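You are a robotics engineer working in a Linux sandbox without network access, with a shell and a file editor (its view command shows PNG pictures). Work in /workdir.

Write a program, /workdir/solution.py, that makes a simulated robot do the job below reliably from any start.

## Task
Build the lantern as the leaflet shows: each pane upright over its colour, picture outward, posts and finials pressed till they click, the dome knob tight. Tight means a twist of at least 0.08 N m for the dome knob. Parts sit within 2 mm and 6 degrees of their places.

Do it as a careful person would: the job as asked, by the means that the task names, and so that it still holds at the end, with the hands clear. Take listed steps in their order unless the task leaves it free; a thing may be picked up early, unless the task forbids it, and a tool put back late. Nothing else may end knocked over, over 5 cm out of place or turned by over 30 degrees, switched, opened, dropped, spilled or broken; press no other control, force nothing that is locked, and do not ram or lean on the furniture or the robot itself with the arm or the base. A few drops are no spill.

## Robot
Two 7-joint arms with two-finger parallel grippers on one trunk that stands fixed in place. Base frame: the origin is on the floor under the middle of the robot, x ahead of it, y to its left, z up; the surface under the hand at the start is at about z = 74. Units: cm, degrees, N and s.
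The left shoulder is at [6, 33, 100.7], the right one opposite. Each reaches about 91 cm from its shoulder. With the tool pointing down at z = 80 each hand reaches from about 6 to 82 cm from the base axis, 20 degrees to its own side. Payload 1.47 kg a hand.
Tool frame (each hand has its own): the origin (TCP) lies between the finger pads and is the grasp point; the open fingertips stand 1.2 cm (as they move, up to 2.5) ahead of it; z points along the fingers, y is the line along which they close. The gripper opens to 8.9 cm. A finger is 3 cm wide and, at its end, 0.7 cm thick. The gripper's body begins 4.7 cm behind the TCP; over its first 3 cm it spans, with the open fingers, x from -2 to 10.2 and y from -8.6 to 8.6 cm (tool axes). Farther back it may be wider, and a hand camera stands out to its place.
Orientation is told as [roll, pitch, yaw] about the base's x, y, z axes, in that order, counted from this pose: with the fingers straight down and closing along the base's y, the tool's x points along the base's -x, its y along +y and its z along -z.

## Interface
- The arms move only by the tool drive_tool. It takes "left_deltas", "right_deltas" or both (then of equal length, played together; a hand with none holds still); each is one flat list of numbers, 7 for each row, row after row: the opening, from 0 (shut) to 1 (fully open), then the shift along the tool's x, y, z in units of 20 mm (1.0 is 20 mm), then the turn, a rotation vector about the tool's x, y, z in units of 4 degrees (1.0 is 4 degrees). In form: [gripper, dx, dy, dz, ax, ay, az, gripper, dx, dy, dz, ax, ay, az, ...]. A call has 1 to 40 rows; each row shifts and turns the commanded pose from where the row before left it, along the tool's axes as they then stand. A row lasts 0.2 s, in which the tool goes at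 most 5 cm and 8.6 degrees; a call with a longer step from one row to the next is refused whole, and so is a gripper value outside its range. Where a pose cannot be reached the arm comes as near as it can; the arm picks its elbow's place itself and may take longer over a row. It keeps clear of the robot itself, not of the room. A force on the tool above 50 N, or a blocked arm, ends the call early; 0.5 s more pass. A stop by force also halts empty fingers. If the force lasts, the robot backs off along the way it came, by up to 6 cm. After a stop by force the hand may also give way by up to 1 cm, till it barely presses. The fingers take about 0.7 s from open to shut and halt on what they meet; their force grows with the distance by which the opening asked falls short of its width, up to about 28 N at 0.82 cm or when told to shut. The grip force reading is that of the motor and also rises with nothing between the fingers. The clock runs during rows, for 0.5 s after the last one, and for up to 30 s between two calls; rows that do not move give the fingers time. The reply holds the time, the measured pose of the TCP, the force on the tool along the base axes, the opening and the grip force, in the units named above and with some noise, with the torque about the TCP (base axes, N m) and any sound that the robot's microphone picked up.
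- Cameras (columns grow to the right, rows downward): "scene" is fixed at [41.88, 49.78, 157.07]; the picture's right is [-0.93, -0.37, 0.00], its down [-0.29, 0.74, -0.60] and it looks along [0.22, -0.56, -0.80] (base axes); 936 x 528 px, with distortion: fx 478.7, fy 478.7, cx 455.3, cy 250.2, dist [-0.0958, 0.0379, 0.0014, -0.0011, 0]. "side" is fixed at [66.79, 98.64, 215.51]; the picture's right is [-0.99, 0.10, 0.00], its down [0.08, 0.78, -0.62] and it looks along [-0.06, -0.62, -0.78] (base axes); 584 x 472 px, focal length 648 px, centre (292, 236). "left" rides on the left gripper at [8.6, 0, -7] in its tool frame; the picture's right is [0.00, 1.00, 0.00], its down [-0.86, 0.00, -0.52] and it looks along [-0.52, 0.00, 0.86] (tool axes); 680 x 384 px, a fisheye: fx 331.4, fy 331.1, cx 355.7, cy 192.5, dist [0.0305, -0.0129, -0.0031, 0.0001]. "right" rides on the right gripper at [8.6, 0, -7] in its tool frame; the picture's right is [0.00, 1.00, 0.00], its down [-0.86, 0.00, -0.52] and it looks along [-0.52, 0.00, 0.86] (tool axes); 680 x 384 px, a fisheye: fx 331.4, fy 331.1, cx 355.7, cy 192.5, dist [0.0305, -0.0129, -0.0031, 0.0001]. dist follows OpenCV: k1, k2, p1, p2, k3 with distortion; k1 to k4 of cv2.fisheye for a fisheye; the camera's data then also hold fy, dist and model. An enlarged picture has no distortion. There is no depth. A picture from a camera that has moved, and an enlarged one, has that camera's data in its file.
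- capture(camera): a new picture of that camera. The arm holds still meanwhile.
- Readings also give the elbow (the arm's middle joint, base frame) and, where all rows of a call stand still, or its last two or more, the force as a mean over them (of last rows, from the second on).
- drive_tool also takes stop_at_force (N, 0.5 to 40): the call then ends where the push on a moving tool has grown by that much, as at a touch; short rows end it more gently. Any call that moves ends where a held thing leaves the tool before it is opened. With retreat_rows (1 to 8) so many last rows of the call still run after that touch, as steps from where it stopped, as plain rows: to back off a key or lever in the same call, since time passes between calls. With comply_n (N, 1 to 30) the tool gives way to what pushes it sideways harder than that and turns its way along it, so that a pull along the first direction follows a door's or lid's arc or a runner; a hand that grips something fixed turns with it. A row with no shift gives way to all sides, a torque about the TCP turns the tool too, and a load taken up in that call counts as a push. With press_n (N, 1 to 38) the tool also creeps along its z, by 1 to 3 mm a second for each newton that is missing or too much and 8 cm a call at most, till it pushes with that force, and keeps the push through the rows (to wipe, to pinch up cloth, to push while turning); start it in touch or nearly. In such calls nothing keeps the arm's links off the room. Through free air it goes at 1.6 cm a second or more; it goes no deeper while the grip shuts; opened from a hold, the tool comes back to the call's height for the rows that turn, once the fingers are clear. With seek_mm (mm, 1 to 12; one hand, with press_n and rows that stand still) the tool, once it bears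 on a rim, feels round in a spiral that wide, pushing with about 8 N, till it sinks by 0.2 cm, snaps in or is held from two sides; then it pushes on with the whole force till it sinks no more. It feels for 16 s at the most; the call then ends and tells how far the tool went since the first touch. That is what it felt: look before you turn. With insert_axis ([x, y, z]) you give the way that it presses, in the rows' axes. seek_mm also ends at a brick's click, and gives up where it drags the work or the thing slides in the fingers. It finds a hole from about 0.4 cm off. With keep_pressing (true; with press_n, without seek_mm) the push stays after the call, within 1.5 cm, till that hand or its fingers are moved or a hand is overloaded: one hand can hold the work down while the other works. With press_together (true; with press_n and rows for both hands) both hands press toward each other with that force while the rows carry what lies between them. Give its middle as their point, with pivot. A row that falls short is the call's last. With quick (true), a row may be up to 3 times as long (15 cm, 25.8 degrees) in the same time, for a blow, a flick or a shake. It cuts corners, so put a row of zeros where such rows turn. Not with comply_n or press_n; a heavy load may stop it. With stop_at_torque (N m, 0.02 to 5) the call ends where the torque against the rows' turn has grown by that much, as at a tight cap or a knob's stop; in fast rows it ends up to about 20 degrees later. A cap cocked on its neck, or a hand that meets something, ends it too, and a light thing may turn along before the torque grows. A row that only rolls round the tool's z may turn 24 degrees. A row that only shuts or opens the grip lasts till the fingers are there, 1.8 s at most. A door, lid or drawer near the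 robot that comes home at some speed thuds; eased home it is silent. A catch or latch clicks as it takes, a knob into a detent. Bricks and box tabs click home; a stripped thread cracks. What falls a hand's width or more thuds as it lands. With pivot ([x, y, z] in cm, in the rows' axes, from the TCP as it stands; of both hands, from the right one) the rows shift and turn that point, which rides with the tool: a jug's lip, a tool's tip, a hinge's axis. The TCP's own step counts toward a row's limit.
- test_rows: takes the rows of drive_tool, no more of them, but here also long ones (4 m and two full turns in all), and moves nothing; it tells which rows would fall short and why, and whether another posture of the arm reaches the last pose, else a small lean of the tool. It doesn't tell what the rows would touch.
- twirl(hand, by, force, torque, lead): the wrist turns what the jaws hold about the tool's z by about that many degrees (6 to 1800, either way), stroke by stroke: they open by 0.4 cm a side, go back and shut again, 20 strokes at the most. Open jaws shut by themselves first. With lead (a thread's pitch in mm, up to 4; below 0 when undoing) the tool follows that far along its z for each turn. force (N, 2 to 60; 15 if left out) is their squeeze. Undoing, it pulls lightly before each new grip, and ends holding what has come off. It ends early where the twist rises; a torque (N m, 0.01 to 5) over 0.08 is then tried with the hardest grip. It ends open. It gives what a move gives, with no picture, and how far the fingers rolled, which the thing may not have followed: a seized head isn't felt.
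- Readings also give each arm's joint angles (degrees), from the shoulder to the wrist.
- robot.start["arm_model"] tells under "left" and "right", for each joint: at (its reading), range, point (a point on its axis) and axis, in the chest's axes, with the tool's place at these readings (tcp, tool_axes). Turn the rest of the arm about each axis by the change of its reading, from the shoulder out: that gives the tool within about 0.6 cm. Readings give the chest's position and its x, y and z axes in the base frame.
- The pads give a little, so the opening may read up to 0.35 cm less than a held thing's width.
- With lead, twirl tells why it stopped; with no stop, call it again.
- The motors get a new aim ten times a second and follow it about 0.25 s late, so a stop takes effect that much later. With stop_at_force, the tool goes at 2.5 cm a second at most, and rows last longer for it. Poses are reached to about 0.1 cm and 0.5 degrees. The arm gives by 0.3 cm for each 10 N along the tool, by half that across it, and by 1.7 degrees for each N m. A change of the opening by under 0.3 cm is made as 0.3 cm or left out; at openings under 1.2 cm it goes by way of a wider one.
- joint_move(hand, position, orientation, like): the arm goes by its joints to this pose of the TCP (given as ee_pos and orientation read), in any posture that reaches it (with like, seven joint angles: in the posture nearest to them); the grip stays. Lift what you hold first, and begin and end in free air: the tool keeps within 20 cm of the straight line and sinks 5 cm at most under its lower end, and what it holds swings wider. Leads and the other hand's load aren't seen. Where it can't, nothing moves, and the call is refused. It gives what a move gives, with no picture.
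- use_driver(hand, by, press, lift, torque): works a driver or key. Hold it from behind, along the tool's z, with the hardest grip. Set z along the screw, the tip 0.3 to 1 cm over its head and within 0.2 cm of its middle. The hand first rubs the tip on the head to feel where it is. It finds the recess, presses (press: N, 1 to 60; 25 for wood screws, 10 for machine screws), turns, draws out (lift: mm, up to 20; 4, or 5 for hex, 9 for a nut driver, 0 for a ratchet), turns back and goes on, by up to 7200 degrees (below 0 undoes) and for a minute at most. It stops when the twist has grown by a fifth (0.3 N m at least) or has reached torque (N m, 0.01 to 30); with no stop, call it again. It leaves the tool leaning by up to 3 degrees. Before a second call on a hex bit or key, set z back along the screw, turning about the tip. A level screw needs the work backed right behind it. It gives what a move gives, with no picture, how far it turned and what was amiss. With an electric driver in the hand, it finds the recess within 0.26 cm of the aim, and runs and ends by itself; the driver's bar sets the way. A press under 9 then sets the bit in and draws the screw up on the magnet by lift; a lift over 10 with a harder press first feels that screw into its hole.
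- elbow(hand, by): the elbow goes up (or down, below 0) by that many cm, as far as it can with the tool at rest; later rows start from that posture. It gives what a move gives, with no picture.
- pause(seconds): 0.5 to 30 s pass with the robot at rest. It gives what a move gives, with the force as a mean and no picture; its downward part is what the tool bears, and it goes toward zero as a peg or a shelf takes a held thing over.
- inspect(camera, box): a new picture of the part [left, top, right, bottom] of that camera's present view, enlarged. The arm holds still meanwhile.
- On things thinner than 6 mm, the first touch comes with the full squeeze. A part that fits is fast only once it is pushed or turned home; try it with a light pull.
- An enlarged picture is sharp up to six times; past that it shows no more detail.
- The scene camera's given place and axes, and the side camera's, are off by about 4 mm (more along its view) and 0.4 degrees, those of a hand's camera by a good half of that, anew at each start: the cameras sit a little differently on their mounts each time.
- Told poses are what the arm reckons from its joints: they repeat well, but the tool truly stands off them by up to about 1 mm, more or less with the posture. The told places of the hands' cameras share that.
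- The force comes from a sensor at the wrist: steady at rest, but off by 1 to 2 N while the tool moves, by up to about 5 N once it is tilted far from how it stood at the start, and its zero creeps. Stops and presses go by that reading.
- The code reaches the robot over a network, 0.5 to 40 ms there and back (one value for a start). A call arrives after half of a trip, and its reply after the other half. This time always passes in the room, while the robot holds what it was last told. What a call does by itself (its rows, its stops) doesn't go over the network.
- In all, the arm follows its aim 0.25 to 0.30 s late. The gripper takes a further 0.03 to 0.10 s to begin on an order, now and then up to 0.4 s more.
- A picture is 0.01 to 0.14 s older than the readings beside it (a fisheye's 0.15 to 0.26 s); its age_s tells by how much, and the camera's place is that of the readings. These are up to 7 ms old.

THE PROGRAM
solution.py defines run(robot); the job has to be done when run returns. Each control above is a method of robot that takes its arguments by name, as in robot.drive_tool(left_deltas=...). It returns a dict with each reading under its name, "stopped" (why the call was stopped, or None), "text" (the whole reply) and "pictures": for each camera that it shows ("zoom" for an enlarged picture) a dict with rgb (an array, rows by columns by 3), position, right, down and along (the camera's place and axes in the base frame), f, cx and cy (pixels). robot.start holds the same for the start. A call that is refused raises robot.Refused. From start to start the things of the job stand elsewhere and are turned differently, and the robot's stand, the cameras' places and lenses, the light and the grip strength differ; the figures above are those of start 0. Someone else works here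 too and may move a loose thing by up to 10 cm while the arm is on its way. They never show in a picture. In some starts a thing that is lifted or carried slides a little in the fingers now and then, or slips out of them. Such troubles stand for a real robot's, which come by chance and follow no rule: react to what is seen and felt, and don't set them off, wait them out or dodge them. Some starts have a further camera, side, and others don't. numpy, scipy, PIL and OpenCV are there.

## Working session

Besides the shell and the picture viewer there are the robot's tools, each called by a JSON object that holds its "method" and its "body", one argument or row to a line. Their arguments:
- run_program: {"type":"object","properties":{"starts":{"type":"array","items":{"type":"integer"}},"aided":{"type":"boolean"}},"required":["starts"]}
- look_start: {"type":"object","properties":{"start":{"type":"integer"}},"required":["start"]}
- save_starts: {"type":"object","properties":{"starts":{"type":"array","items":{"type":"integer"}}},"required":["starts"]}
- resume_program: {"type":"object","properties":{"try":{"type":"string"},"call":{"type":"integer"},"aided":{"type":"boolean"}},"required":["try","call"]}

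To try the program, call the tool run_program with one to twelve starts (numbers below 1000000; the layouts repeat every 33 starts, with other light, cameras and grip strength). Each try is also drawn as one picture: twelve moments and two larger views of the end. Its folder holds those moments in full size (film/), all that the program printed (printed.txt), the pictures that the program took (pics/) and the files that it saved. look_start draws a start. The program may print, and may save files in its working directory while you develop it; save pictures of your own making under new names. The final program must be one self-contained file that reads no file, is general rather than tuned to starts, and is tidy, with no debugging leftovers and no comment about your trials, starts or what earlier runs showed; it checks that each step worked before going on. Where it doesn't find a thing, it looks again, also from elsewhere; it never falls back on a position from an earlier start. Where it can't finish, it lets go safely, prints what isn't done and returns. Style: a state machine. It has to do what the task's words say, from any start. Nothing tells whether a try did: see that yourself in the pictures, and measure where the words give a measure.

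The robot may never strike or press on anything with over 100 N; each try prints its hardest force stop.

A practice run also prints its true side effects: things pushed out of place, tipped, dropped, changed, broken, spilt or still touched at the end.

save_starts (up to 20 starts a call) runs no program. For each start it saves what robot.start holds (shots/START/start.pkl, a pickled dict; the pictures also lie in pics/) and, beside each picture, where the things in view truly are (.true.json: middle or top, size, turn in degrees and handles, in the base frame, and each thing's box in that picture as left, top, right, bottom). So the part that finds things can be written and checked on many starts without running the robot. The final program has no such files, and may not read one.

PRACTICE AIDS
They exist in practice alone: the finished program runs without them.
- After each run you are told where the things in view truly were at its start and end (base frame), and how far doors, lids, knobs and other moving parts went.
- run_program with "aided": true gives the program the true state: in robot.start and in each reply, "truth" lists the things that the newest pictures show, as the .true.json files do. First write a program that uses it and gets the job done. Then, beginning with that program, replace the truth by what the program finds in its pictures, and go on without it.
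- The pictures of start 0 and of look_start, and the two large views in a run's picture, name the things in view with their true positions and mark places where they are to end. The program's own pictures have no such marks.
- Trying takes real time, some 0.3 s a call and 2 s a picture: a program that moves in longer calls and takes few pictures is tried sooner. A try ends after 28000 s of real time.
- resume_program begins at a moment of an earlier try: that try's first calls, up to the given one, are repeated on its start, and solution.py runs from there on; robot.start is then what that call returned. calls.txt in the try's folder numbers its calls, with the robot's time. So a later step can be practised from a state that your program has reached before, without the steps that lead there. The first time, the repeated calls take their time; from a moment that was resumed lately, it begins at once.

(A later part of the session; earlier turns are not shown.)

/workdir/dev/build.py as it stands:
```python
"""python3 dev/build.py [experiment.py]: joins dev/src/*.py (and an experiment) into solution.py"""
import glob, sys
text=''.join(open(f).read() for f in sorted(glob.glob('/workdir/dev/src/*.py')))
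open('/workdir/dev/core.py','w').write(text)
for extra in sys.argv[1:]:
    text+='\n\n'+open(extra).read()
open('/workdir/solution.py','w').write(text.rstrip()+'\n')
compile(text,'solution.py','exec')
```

```bash
cd /workdir; cat dev/src/00_head.py dev/src/10_arm.py
```

```text
"""Builds the festival lantern as its leaflet shows.

The job is a state machine (see Builder.run): survey the table, set the tea light, press in the
posts, slide in the panes, put on the roof, press on the finials, screw on the knob, check, park.
Every part is found by fitting a model of it to pictures of the hand cameras, is looked at again
just before it is gripped, is measured in the fingers before it is joined, and is checked after.
Units are cm, degrees and N. A pose is a 4 x 4 matrix in the robot's base frame.
"""
import collections
import contextlib
import copy
import functools
import itertools
from dataclasses import dataclass
from enum import Enum, auto

import cv2
import numpy as np
from scipy.spatial.transform import Rotation

X, Y, Z = np.eye(3)
NO_BOXES = np.zeros((0, 4, 4))


class Trouble(Exception):
    """A step did not go as planned; the state machine looks again and retries."""


# ---------------------------------------------------------------------------------------------
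# Geometry
# ---------------------------------------------------------------------------------------------

def unit(v):
    v = np.asarray(v, float)
    return v / (np.linalg.norm(v, axis=-1, keepdims=True) + 1e-12)


def norm(v):
    return float(np.linalg.norm(v))


def spin(vector):
    """Rotation matrix of a rotation vector in degrees."""
    return cv2.Rodrigues(np.radians(np.asarray(vector, float)))[0]


def spin_of(matrix):
    """Rotation vector, in degrees, of a rotation matrix."""
    return Rotation.from_matrix(matrix).as_rotvec(degrees=True)


def angle(a, b):
    return float(np.degrees(np.arctan2(norm(np.cross(a, b)), np.dot(a, b))))


def arc(a, b):
    """Rotation vector of the shortest turn from direction a to direction b."""
    return unit(np.cross(a, b)) * angle(a, b)


def heading(v):
    return float(np.degrees(np.arctan2(v[1], v[0])))


def level(degrees):
    """The horizontal unit vector with this heading."""
    return np.array([np.cos(np.radians(degrees)), np.sin(np.radians(degrees)), 0.0])


def wrap(degrees, period=360.0):
    return (degrees + period / 2) % period - period / 2


def frame(rotation=np.eye(3), position=(0, 0, 0)):
    pose = np.eye(4)
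    pose[:3, :3], pose[:3, 3] = rotation, position
    return pose


def axes(y, z):
    """Rotation with this z axis and with its y axis as near y as can be."""
    z = unit(z)
    x = unit(np.cross(y, z))
    return np.column_stack([x, np.cross(z, x), z])


def rigid(pose):
    """The pose without the rounding errors that would otherwise build up in it."""
    return frame(axes(pose[:3, 1], pose[:3, 2]), pose[:3, 3])


def inv(pose):
    return frame(pose[:3, :3].T, -pose[:3, :3].T @ pose[:3, 3])


def apply(pose, points):
    return np.asarray(points, float) @ pose[:3, :3].T + pose[:3, 3]


def moved(pose, shift):
    return frame(pose[:3, :3], pose[:3, 3] + shift)


def backed(pose, distance):
    """The pose drawn back along its own z axis."""
    return moved(pose, -distance * pose[:3, 2])


def nudged(pose, change):
    """The pose shifted by change[:3] and turned by change[3:], both in its own axes."""
    return pose @ frame(spin(change[3:]), change[:3])


def flat(v):
    return np.array([v[0], v[1], 0.0])


def gap(a, b):
    """Horizontal distance between two poses."""
    return norm(a[:2, 3] - b[:2, 3])


def ramp(value, off, on):
    return np.clip((value - off) / (on - off), 0, 1)


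def box(low, high):
    """A box is the matrix that takes the cube from -1 to 1 onto it; a pose times a box is a box."""
    low, high = np.array(low, float), np.array(high, float)
    return frame(np.diag(np.abs(high - low) / 2), (low + high) / 2)


def column(half_x, half_y, bottom, top):
    return box((-half_x, -half_y, bottom), (half_x, half_y, top))


def grown(boxes, margin):
    sizes = np.linalg.norm(boxes[:, :3, :3], axis=1, keepdims=True)
    boxes = boxes.copy()
    boxes[:, :3, :3] *= np.maximum(sizes + margin, 0.01) / sizes
    return boxes


def swept(poses, boxes):
    """The boxes at each of the poses."""
    return (np.array(poses)[:, None] @ boxes).reshape(-1, 4, 4)


def heights(boxes):
    """The heights of the lowest and the highest corner of the boxes."""
    middles, halves = boxes[:, 2, 3], np.abs(boxes[:, 2, :3]).sum(1)
    return float((middles - halves).min()), float((middles + halves).max())


def clearance(first, second):
    """The least gap between two sets of boxes, by their separating axes, up to 3 cm."""
    a, b = first[:, :3], second[:, :3]
    between = a[:, None, :, 3] - b[None, :, :, 3]
    spans = np.abs(a[:, None, :, :3]).sum(-1) + np.abs(b[None, :, :, :3]).sum(-1)
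    i, j = np.nonzero((np.abs(between) < spans + 3.0).all(-1))
    a, b = a[i, :, :3].swapaxes(1, 2), b[j, :, :3].swapaxes(1, 2)
    crossed = np.cross(a[:, :, None], b[:, None]).reshape(-1, 9, 3)
    directions = unit(np.concatenate([a, b, crossed + 1e-6 * a[:, :1]], 1))
    extents = np.abs(directions @ np.concatenate([a, b], 1).swapaxes(1, 2)).sum(-1)
    gaps = np.abs(directions @ between[i, j][..., None])[..., 0] - extents
    return float(gaps.max(-1).min(initial=3.0))


def hidden(eye, points, boxes, inside=True):
    """Which of the points lie behind one of the boxes, or inside one."""
    into = np.linalg.inv(boxes)
    start = (into[:, :3, :3] @ eye + into[:, :3, 3])[:, None]
    way = (points - eye) @ into[:, :3, :3].swapaxes(1, 2) + 1e-9
    one, other = (-1 - start) / way, (1 - start) / way
    enter, leave = np.minimum(one, other).max(-1), np.maximum(one, other).min(-1)
    return ((enter < leave) & (enter > 0) & ((enter if inside else leave) < 1)).any(0)


# ---------------------------------------------------------------------------------------------
# The arms
# ---------------------------------------------------------------------------------------------

TOOL_DOWN = np.diag([-1.0, 1.0, -1.0])
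FULL_OPENING = 8.9
SEEN_BOXES = 9
GIVE = 0.01  # cm that a feeling hand moves aside for each N that pushes it sideways
LENS = frame(np.column_stack([Y, [-0.8558, 0, -0.5173], [-0.5173, 0, 0.8558]]), (8.57, 0, -7.1))


def aimed(turn, lean=0.0):
    """A rotation of the tool, pointing down. Below 0 it leans to the side of its camera."""
    return spin(Z * turn) @ spin(Y * lean) @ TOOL_DOWN


def fingertip(opening):
    """How far ahead of the TCP the fingertips stand."""
    return float(np.sqrt(5.5 ** 2 - (opening / 2 - 0.9) ** 2) - 3.0)


def gripper(opening):
    """The gripper as boxes in the tool frame. Its camera sees the first SEEN_BOXES of them."""
    tip, half = fingertip(opening), opening / 2
    finger = [(1.5, 0.0, 0.7, -3.9, 0.0), (0.75, 0.7, 1.35, -3.9, -0.8),
              (1.3, 0.2, 2.6, -5.8, -3.7), (1.3, 2.0, 5.2, -10.5, -5.3)]
    boxes = [box((-x, side * (half + inner), tip + back), (x, side * (half + outer), tip + front))
             for x, inner, outer, back, front in finger for side in (-1, 1)]
    boxes += [column(2.6, 5.2, -8.0, -4.7), column(3.75, 5.2, -19.0, -8.0),
              column(5.0, 5.0, -30.0, -19.0), box((-5.5, -1.6, -12.2), (-3.2, 1.6, -7.8)),
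              box((7.3, -2.2, -10.2), (11.1, 2.2, -6.2)), box((3.7, -1.0, -13.0), (8.0, 1.0, -9.0))]
    return np.array(boxes)


class Chain:
    """Kinematics of one arm, from the model that the robot gives."""

    def __init__(self, model, chest):
        self.at = np.array(model["at"])
        self.range = np.array(model["range"])
        self.points = apply(chest, model["point"])
        self.axes = unit(np.array(model["axis"]) @ chest[:3, :3].T)
        tool = np.array(model["tool_axes"]).T
        self.tool = chest @ frame(axes(tool[:, 1], tool[:, 2]), model["tcp"])
        shoulder, elbow, wrist = self.points[[0, 3, 5]]
        self.shoulder = shoulder
        self.roll_sense = np.sign(self.axes[6] @ self.tool[:3, 2])
        self.length = norm(elbow - shoulder) + norm(wrist - elbow)
        local = apply(inv(self.tool), wrist)
        self.wrist_back, self.wrist_aside = -local[2], norm(local[:2])

    def forward(self, joints):
        """The tool's pose, and a point and the direction of every joint's axis."""
        pose, points, directions = np.eye(4), [], []
        for point, axis, change in zip(self.points, self.axes, joints - self.at):
            points.append(apply(pose, point))
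            directions.append(pose[:3, :3] @ axis)
            rotation = spin(axis * change)
            pose = pose @ frame(rotation, point - rotation @ point)
        return pose @ self.tool, np.array(points), np.array(directions)

    def solve(self, goal, joints):
        """The joint angles next to the given ones that reach the goal, or None."""
        for _ in range(25):
            pose, points, directions = self.forward(joints)
            error = np.r_[(goal[:3, 3] - pose[:3, 3]) / 25,
                          np.radians(spin_of(goal[:3, :3] @ pose[:3, :3].T))]
            if norm(error) < 0.004:
                return joints
            jacobian = np.vstack([np.cross(directions, pose[:3, 3] - points).T / 25, directions.T])
            step = jacobian.T @ np.linalg.solve(jacobian @ jacobian.T + 0.002 * np.eye(6), error)
            joints = joints + np.degrees(step) / max(1.0, np.abs(step).max() / 0.3)
        return None

    def follow(self, poses, joints):
        """The joint angles on the way through these poses, as far as they can be foreseen. There
        are none if a pose is out of reach."""
        postures = []
        for pose in poses[::-3][::-1]:
            joints = self.solve(pose, joints)
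            if joints is None:
                return []
            postures.append(joints)
        return postures

    def wrist_boxes(self, postures, doubt):
        """The room that the wrist takes on a way through these postures. From where it is straight,
        to within the doubt in degrees, it may swing out to any side."""
        boxes, straightest = [], np.minimum.accumulate(np.array(postures)[:, 5])
        for joints, bend in zip(postures, straightest):
            tool, points, directions = self.forward(joints)
            forearm = frame(axes(directions[5], points[3] - points[5]), points[5])
            boxes.append(forearm @ column(5.0, 7.0, -5.0, 15.0))
            if bend < doubt:
                boxes.append(tool @ column(12.5, 12.5, -30.0, -19.0))
        return np.array(boxes)

    def within_reach(self, pose):
        """The pose, drawn toward the shoulder if the arm is too short for it."""
        inward = unit(flat(self.shoulder - pose[:3, 3]))
        for _ in range(8):
            pose = moved(pose, inward * max(0.0, 1.5 - self.slack(pose)))
        return pose

    def slack(self, pose):
        """How many cm the arm has to spare in length with the tool at this pose."""
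        back = pose[:3, 3] - self.wrist_back * pose[:3, 2] - self.shoulder
        along = back @ pose[:3, 2]
        across = norm(back - along * pose[:3, 2]) - self.wrist_aside
        return self.length - float(np.hypot(along, across))

    def effort(self, *poses):
        """How awkward these poses are: with the arm stretched or folded, or the wrist near the
        end of its roll or bent back."""
        slack, *_, folded = sorted(self.slack(pose) for pose in poses * 2)
        if slack < 1.5 or folded > 43:
            return np.inf
        elbow = apply(inv(poses[0]), self.shoulder * (1, 1.35, 1.2)) + Z * self.wrist_back
        return (ramp(slack, 6, 1.5) - 0.02 * slack + 5 * ramp(folded, 31, 43)
                + 1.5 * ramp(abs(heading(elbow)), 45, 0) + 8 * ramp(angle(elbow, -Z), 95, 160))


def blend(start, goal, extra_roll=0.0, shift=4.0, turn=7.5):
    """Poses from start to goal in even steps: a straight line, the shortest tilt, and a roll."""
    tilt = arc(start[:3, 2], goal[:3, 2])
    roll = spin_of((spin(tilt) @ start[:3, :3]).T @ goal[:3, :3])[2] + extra_roll
    way = goal[:3, 3] - start[:3, 3]
    count = max(1, int(np.ceil(max(norm(way) / shift, np.hypot(norm(tilt), roll) / turn) - 1e-6)))
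    return [frame(spin(tilt * k) @ start[:3, :3] @ spin(Z * roll * k), start[:3, 3] + way * k)
            for k in np.arange(1, count + 1) / count]


def thinned(poses, count):
    """At most so many of the poses, evenly spread and with the last."""
    return poses[::-1 - len(poses) // count][::-1]


def leeway(pose):
    """The pose, after a roll to each side that an arm at the end of its range cannot make."""
    return [nudged(pose, (0, 0, 0, 0, 0, roll)) for roll in (-6, 6, 0)]


class Link:
    """The calls to the robot, with the newest readings and a count of the clicks heard."""

    def __init__(self, robot):
        self.robot = robot
        self.readings = dict(robot.start)
        self.clicks = 0

    def call(self, name, **arguments):
        try:
            reply = getattr(self.robot, name)(**arguments)
        except self.robot.Refused as refusal:
            raise Trouble(f"{name} was refused: {refusal}") from None
        if "t" in reply:
            self.readings = reply
        self.clicks += any(sound in str(reply.get("heard")) for sound in ("snap", "click"))
        return reply


class Hand:
    """One arm with its gripper and camera, and the part that it holds."""

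    def __init__(self, link, name):
        self.link, self.name = link, name
        self.side = 1 if name == "left" else -1
        start = link.readings
        chest = frame(np.array(start["chest axes"]).T, start["chest position"])
        self.chain = Chain(link.robot.start["arm_model"][name], chest)
        self.camera = link.call("capture", camera=name)["pictures"][name]
        self.mount, self.gain = np.eye(4), np.ones(3)
        self.opening = self.width
        self.part, self.hold, self.held_width = None, None, 0.0
        self.zero = np.zeros(3)
        self.parked = self.anchored = False

    def reading(self, key):
        return self.link.readings[f"{self.name}_{key}"]

    @property
    def pose(self):
        turn = Rotation.from_euler("xyz", self.reading("orientation"), degrees=True).as_matrix()
        return frame(turn @ TOOL_DOWN, self.reading("ee_pos"))

    @property
    def joints(self):
        return np.array(self.reading("joint angles"))

    @property
    def wound_up(self):
        """Whether the wrist is bent back or a joint before it is near the end of its twist."""
        return self.joints[5] < 0 or np.abs(self.joints[:5:2]).max() > 160

    @property
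    def width(self):
        return self.reading("finger_gap")

    @property
    def body(self):
        """The boxes of the gripper, as wide as it is told to be, in the tool frame."""
        return gripper(self.width if self.part else self.opening)

    @property
    def load(self):
        """The boxes of the part that it holds, in the tool frame."""
        return self.hold @ self.part.shape.boxes if self.part else NO_BOXES

    @property
    def force(self):
        """The force on the tool since it was last tared."""
        mean = self.link.readings.get(f"{self.name}_mean force", self.reading("force"))
        return np.array(mean) - self.zero

    def tare(self):
        self.zero = self.zero + self.force

    def rows(self, poses):
        """The argument of drive_tool or test_rows that leads through these poses."""
        values = []
        for before, after in zip(poses, poses[1:]):
            step = inv(before) @ after
            values += [min(self.opening / FULL_OPENING, 1.0), *(step[:3, 3] / 2),
                       *(spin_of(step[:3, :3]) / 4)]
        return {f"{self.name}_deltas": [round(float(value), 6) for value in values]}

    def can_follow(self, poses):
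        """Asks the robot whether the arm can go through these poses from where it is."""
        with contextlib.suppress(Trouble):
            reply = self.link.call("test_rows", **self.rows([self.pose, *poses]))
            return "fall short" not in reply["text"]
        return False

    def drive(self, poses, rest=2, **options):
        """Goes through the poses and rests for some rows. Tells why it stopped early, if it did."""
        poses = [self.pose, *poses]
        poses += poses[-1:] * rest
        for first in range(0, len(poses) - 1, 40):
            reply = self.link.call("drive_tool", **self.rows(poses[first:first + 41]), **options)
            if self.part:
                self.part.pose = self.pose @ self.hold
                if self.width < self.held_width / 2:
                    part, self.part = self.part, None
                    raise Trouble(f"the {part.shape.name} slipped out of the fingers")
            if reply["stopped"]:
                return reply["stopped"]
        return None

    def swing(self, postures):
        """Goes by the joints through these postures."""
        for joints in postures:
            goal = self.chain.forward(joints)[0]
            turn = Rotation.from_matrix(goal[:3, :3] @ TOOL_DOWN).as_euler("xyz", degrees=True)
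            self.link.call("joint_move", hand=self.name, position=goal[:3, 3].tolist(),
                           orientation=turn.tolist(), like=joints.tolist())

    def shift(self, way, step=2.0, **options):
        return self.drive(blend(self.pose, moved(self.pose, way), shift=step), **options)

    def grip(self, opening):
        self.opening = opening
        self.drive([], rest=4)

    def back_off(self, distance):
        self.drive(blend(self.pose, backed(self.pose, distance), shift=1.2), rest=4)

    def let_go(self, opening, distance):
        """Opens the fingers and backs off along them."""
        self.part = None
        self.grip(min(opening, FULL_OPENING))
        self.back_off(distance)

    def settle(self, goal, tolerance=0.04):
        """Makes a short move in free air, and corrects what error is left of it."""
        for _ in range(4):
            error = inv(goal) @ self.pose
            if norm(error[:3, 3]) < tolerance and norm(spin_of(error[:3, :3])) < 7 * tolerance:
                return
            if self.drive(blend(self.pose, goal, shift=0.5, turn=2.0), rest=3, stop_at_force=10):
                raise Trouble(f"the {self.name} hand has met something")
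        if norm(goal[:3, 3] - self.pose[:3, 3]) > tolerance + 0.2:
            raise Trouble(f"the {self.name} hand falls short of its goal")

    def feel_down(self, depth, limit, step=0.12):
        """Goes down step by step, giving way to the sides, till it is so deep, pushes with the
        limit or hears a click. Tells how much of the depth is left."""
        floor, clicks = self.pose[2, 3] - depth, self.link.clicks
        for _ in range(60):
            left, push = self.pose[2, 3] - floor, max(self.force[2], 0.0)
            if left < 0.04 or push > limit or self.link.clicks > clicks:
                break
            down = min(step, left + 0.02) + min(0.012 * push, 0.02 * (limit - push))
            guard = {"stop_at_force": limit + 2} if step > 0.25 else {}
            if self.shift(GIVE * flat(self.force) - Z * down, step=0.5, **guard) and not guard:
                break
        return self.pose[2, 3] - floor

    def ease(self):
        """Backs off upward till the tool no longer pushes."""
        for _ in range(6):
            if self.force[2] < 1.0:
                return
            self.shift(GIVE * flat(self.force) + Z * (0.04 * self.force[2] + 0.02))
```

```bash
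cd /workdir; cat dev/src/60_pilot.py
```

```text
# ---------------------------------------------------------------------------------------------
# Moving through free space
# ---------------------------------------------------------------------------------------------

SAG = 2.4  # how far a part may slide down in the fingers on its way
BERTH = 40.0  # how far to the side of the lantern a hand is parked
PARKED_JOINTS = [-15, -48, 0, 133, 24, 87, 107]

# Turn and lean of the tool, and the place of its camera, for pictures of the whole table.
OVERVIEWS = {
    "right": [(0, -8, (24, -24, 116)), (180, 36, (52, -24, 118)), (180, 36, (52, -2, 118))],
    "left": [(0, -8, (24, 0, 116)), (0, -8, (20, 16, 108)), (0, -8, (24, 30, 116)),
             (180, 36, (52, 22, 118))],
}


def looking(rotation, target, distance):
    """The pose at which the tool has this rotation and its camera looks at the target."""
    camera = rotation @ LENS[:3]
    return frame(rotation, target - distance * camera[:, 2] - camera[:, 3])


def easiest(options):
    """The options, each a cost and some values, without the impossible ones, the cheapest first."""
    ranked = sorted(options, key=lambda option: option[0])
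    return [option[1:] for option in ranked if np.isfinite(option[0])]


class Pilot:
    """Takes the hands from place to place. While one works, the other is parked and looks on."""

    def __init__(self, link, bench):
        self.bench = bench
        self.hands = [Hand(link, "right"), Hand(link, "left")]
        self.berth = BERTH

    @property
    def holder(self):
        """The hand that holds a part, if one does."""
        return next((hand for hand in self.hands if hand.part), None)

    def other(self, hand):
        return self.hands[hand is self.hands[0]]

    def in_the_way(self, hand):
        """The boxes of the other hand, unless it is or can be parked."""
        other = self.other(hand)
        return other.pose @ other.body if other.part or other.anchored else NO_BOXES

    def arcs(self, start, goal, body, load, things):
        """Ways across, each as its two ends and how far it bends aside. An empty hand goes over
        everything. A load is kept low and taken round things, so that it cannot fall far."""
        bench, body = self.bench, np.concatenate([body, load])
        ceiling = bench.ceiling(things) + SAG * bool(len(load))
        low = [(bench.mat_top + SAG + rise, 0, bend) for rise in (1.2, 4, 8) if len(load)
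               for bend in (0, 0.2, -0.2, 0.45, -0.45)]
        high = [(ceiling + 1, 0, 0), (ceiling + 1, 7, 0), (ceiling + 5, 14, 0)]
        for height, inward, bend in low + high:
            yield [moved(pose, Z * max(0.0, height - heights(pose @ body)[0]) - X * inward)
                   for pose in (start, goal)], bend

    def routes(self, hand, start, joints, goals, body, load, things, boxes=NO_BOXES):
        """Ways up, across and down to the first of the goals that are free of the things and the
        boxes, each with the joint angles at the last of the goals."""
        chain, obstacles, goal = hand.chain, np.concatenate([boxes_of(things), boxes]), goals[0]
        solids, doubt = np.concatenate([obstacles, self.bench.supports]), 0 if hand.part else 8
        for ends, bend in self.arcs(start, goal, body, load, things):
            ends = [chain.within_reach(pose) for pose in ends]
            legs = blend(start, ends[0], shift=1.0) + blend(ends[1], goal, shift=1.0)
            if clearance(swept(legs, np.concatenate([body, load])), obstacles) < 0.1:
                continue
            up, down = blend(start, ends[0]), blend(ends[1], goal)
            postures = chain.follow(up + blend(*ends) + down, joints)
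            rolled = postures[-1][6] if postures else np.inf
            for _, roll in sorted((abs(rolled + roll), roll) for roll in (-360, 0, 360)):
                if abs(rolled + roll) > 205:
                    break
                over = blend(*ends, roll * chain.roll_sense, shift=2.5 if len(load) else 4.0)
                aside = bend * np.cross(Z, ends[1][:3, 3] - ends[0][:3, 3])
                over = [chain.within_reach(moved(pose, aside * np.sin(np.pi * (k + 1) / len(over))))
                        for k, pose in enumerate(over)]
                sagged = swept([moved(pose, -Z * SAG) for pose in over], load)
                if clearance(np.concatenate([swept(over, body), sagged]), obstacles) < 0.8:
                    continue
                postures = chain.follow(up + over + down + goals[1:], joints)[len(up) // 3:]
                if postures and clearance(chain.wrist_boxes(postures, doubt), solids) > 0.1 * doubt:
                    yield up + up[-1:] + over + over[-1:] + down, postures[-1]

    def follow(self, hand, way):
        hand.parked = False
        if hand.drive(way, rest=4):
            raise Trouble(f"the {hand.name} hand was stopped on its way")
        hand.settle(way[-1], 0.3)

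    def fly(self, hand, goal, then=()):
        """Takes the hand to the goal, by a way from which it can go on through further poses.
        Tells whether there was such a way."""
        for way, _ in self.routes(hand, hand.pose, hand.joints, [goal, *then], hand.body,
                                  hand.load, self.bench.known(hand.part), self.in_the_way(hand)):
            if hand.can_follow([*thinned(way, 36), *then]):
                self.follow(hand, way)
                return True
        return False

    def travel(self, hand, goal, then):
        self.park(self.other(hand))
        if not self.fly(hand, goal, then):
            raise Trouble(f"the {hand.name} hand finds no way")

    def perch(self, hand):
        """The place of the hand's camera when it is parked, and the point that it looks at."""
        base = self.bench.base.pose
        x, y = (54.0, 0.0) if base is None else base[:2, 3]
        return np.array([max(x - 26, 28), y + self.berth * hand.side, 116]), (x, y, 85)

    def park(self, hand):
        """Takes an idle hand out of the way, to where its camera sees the lantern."""
        if hand.part or hand.anchored or hand.parked:
            return
        eye, target = self.perch(hand)
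        goal = hand.chain.within_reach(frame(axes(Z, target - eye), eye) @ inv(LENS))
        hand.opening = FULL_OPENING
        if not self.fly(hand, goal) or np.abs(hand.joints - PARKED_JOINTS).max() > 70:
            self.unwind(hand)
            if not self.fly(hand, goal):
                raise Trouble(f"the {hand.name} hand finds no way aside")
        hand.parked = True

    def unwind(self, hand):
        """Takes the hand up and, once the arm has room for it, swings it to its usual posture."""
        obstacles = np.concatenate([boxes_of(self.bench.known()), self.in_the_way(hand)])
        for _ in range(6):
            postures = np.linspace(hand.joints, PARKED_JOINTS, 25)
            boxes = swept([hand.chain.forward(joints)[0] for joints in postures], hand.body)
            if heights(boxes)[0] > self.bench.mat_top + 12 and clearance(boxes, obstacles) > 2.9:
                hand.swing(postures[6::6])
                return
            hand.drive(blend(hand.pose, hand.chain.within_reach(moved(hand.pose, 5 * Z))))

    def rise(self, hand):
        """Takes the hand straight up till it is clear of everything, and has room to open."""
        hand.anchored = False
        hand.ease()
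        obstacles = boxes_of([self.bench.table, *self.bench.known(hand.part)])
        body = np.concatenate([hand.body, hand.load if hand.part else gripper(FULL_OPENING)])
        for _ in range(8):
            if clearance(hand.pose @ body, obstacles) > 1.5:
                return
            higher = hand.chain.within_reach(moved(hand.pose, 2 * Z))
            hand.drive(blend(hand.pose, higher, shift=1.0))

    def overview(self, hand, shift):
        """Pictures of the table on the hand's side, from places that are so far off the usual."""
        self.park(self.other(hand))
        hand.opening = 0.0
        return [snap(hand) for turn, lean, eye in OVERVIEWS[hand.name]
                if self.fly(hand, looking(aimed(turn, lean), eye + shift, 0))]

    def both_views(self, hand, points):
        """Enlarged pictures of the points by this hand's camera and by the other one's."""
        views = [zoom(one, points) for one in (hand, self.other(hand))]
        for view, one in zip(views, (self.other(hand), hand)):
            view.fingers = np.concatenate([view.fingers, one.pose @ one.body])
        return views

    def circle_round(self, hand, thing):
        """Enlarged pictures of a thing, with the tool turned four ways."""
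        poses = [looking(spin(Y * -lean) @ aimed(turn), thing.middle, 27) for turn, lean
                 in ((180, 30), (90 * hand.side, 15), (0, 0), (-90 * hand.side, 15))]
        return [zoom(hand, thing.corners, 0.8) for pose in poses
                if self.fly(hand, hand.chain.within_reach(pose))]

    def close_views(self, thing, margin):
        """Enlarged pictures of a thing and so many cm around it, each from another direction."""
        hand = min(self.hands, key=lambda hand: norm(hand.chain.shoulder - thing.middle)
                   + 12 * hand.parked)
        self.park(self.other(hand))
        hand.opening = FULL_OPENING
        obstacles, blockers = boxes_of(self.bench.known()), self.bench.blockers(thing)
        options = []
        for turn, lean, distance in itertools.product(range(0, 360, 30), (0, -20, 20), (24, 30)):
            pose = looking(aimed(turn, lean), thing.middle, distance)
            eye = apply(pose, LENS[:3, 3])
            cost = (hand.chain.effort(pose) + 0.1 * distance + 0.02 * abs(lean)
                    + 0.003 * norm(spin_of(pose[:3, :3].T @ hand.pose[:3, :3]))
                    + 8 * hidden(eye, (thing.corners + thing.middle) / 2, blockers).mean())
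            options.append((cost, pose, eye - thing.middle))
        directions = []
        for pose, direction in easiest(options):
            if (all(angle(direction, other) > 38 for other in directions)
                    and clearance(pose @ hand.body, obstacles) > 1.5 and self.fly(hand, pose)):
                directions.append(direction)
                yield zoom(hand, thing.corners, margin)
```

```bash
cd /workdir; python3 dev/build.py; wc -l solution.py; grep -nE "open\(|pickle|truth|np\.load|imwrite|imread|import os|import time|print\(" solution.py; grep -niE "start [0-9]|trial|earlier run|debug|TODO" solution.py; md5sum solution.py; cp solution.py dev/solution_final_039.py
```

```text
2662 solution.py
2275:                print(f"{state.name.lower()}: {trouble}")
2657:        print("Not done: " + ", ".join(undone) if undone else "The lantern is built.")
40ec2874409d4a462397ce57b41a2d55  solution.py
```

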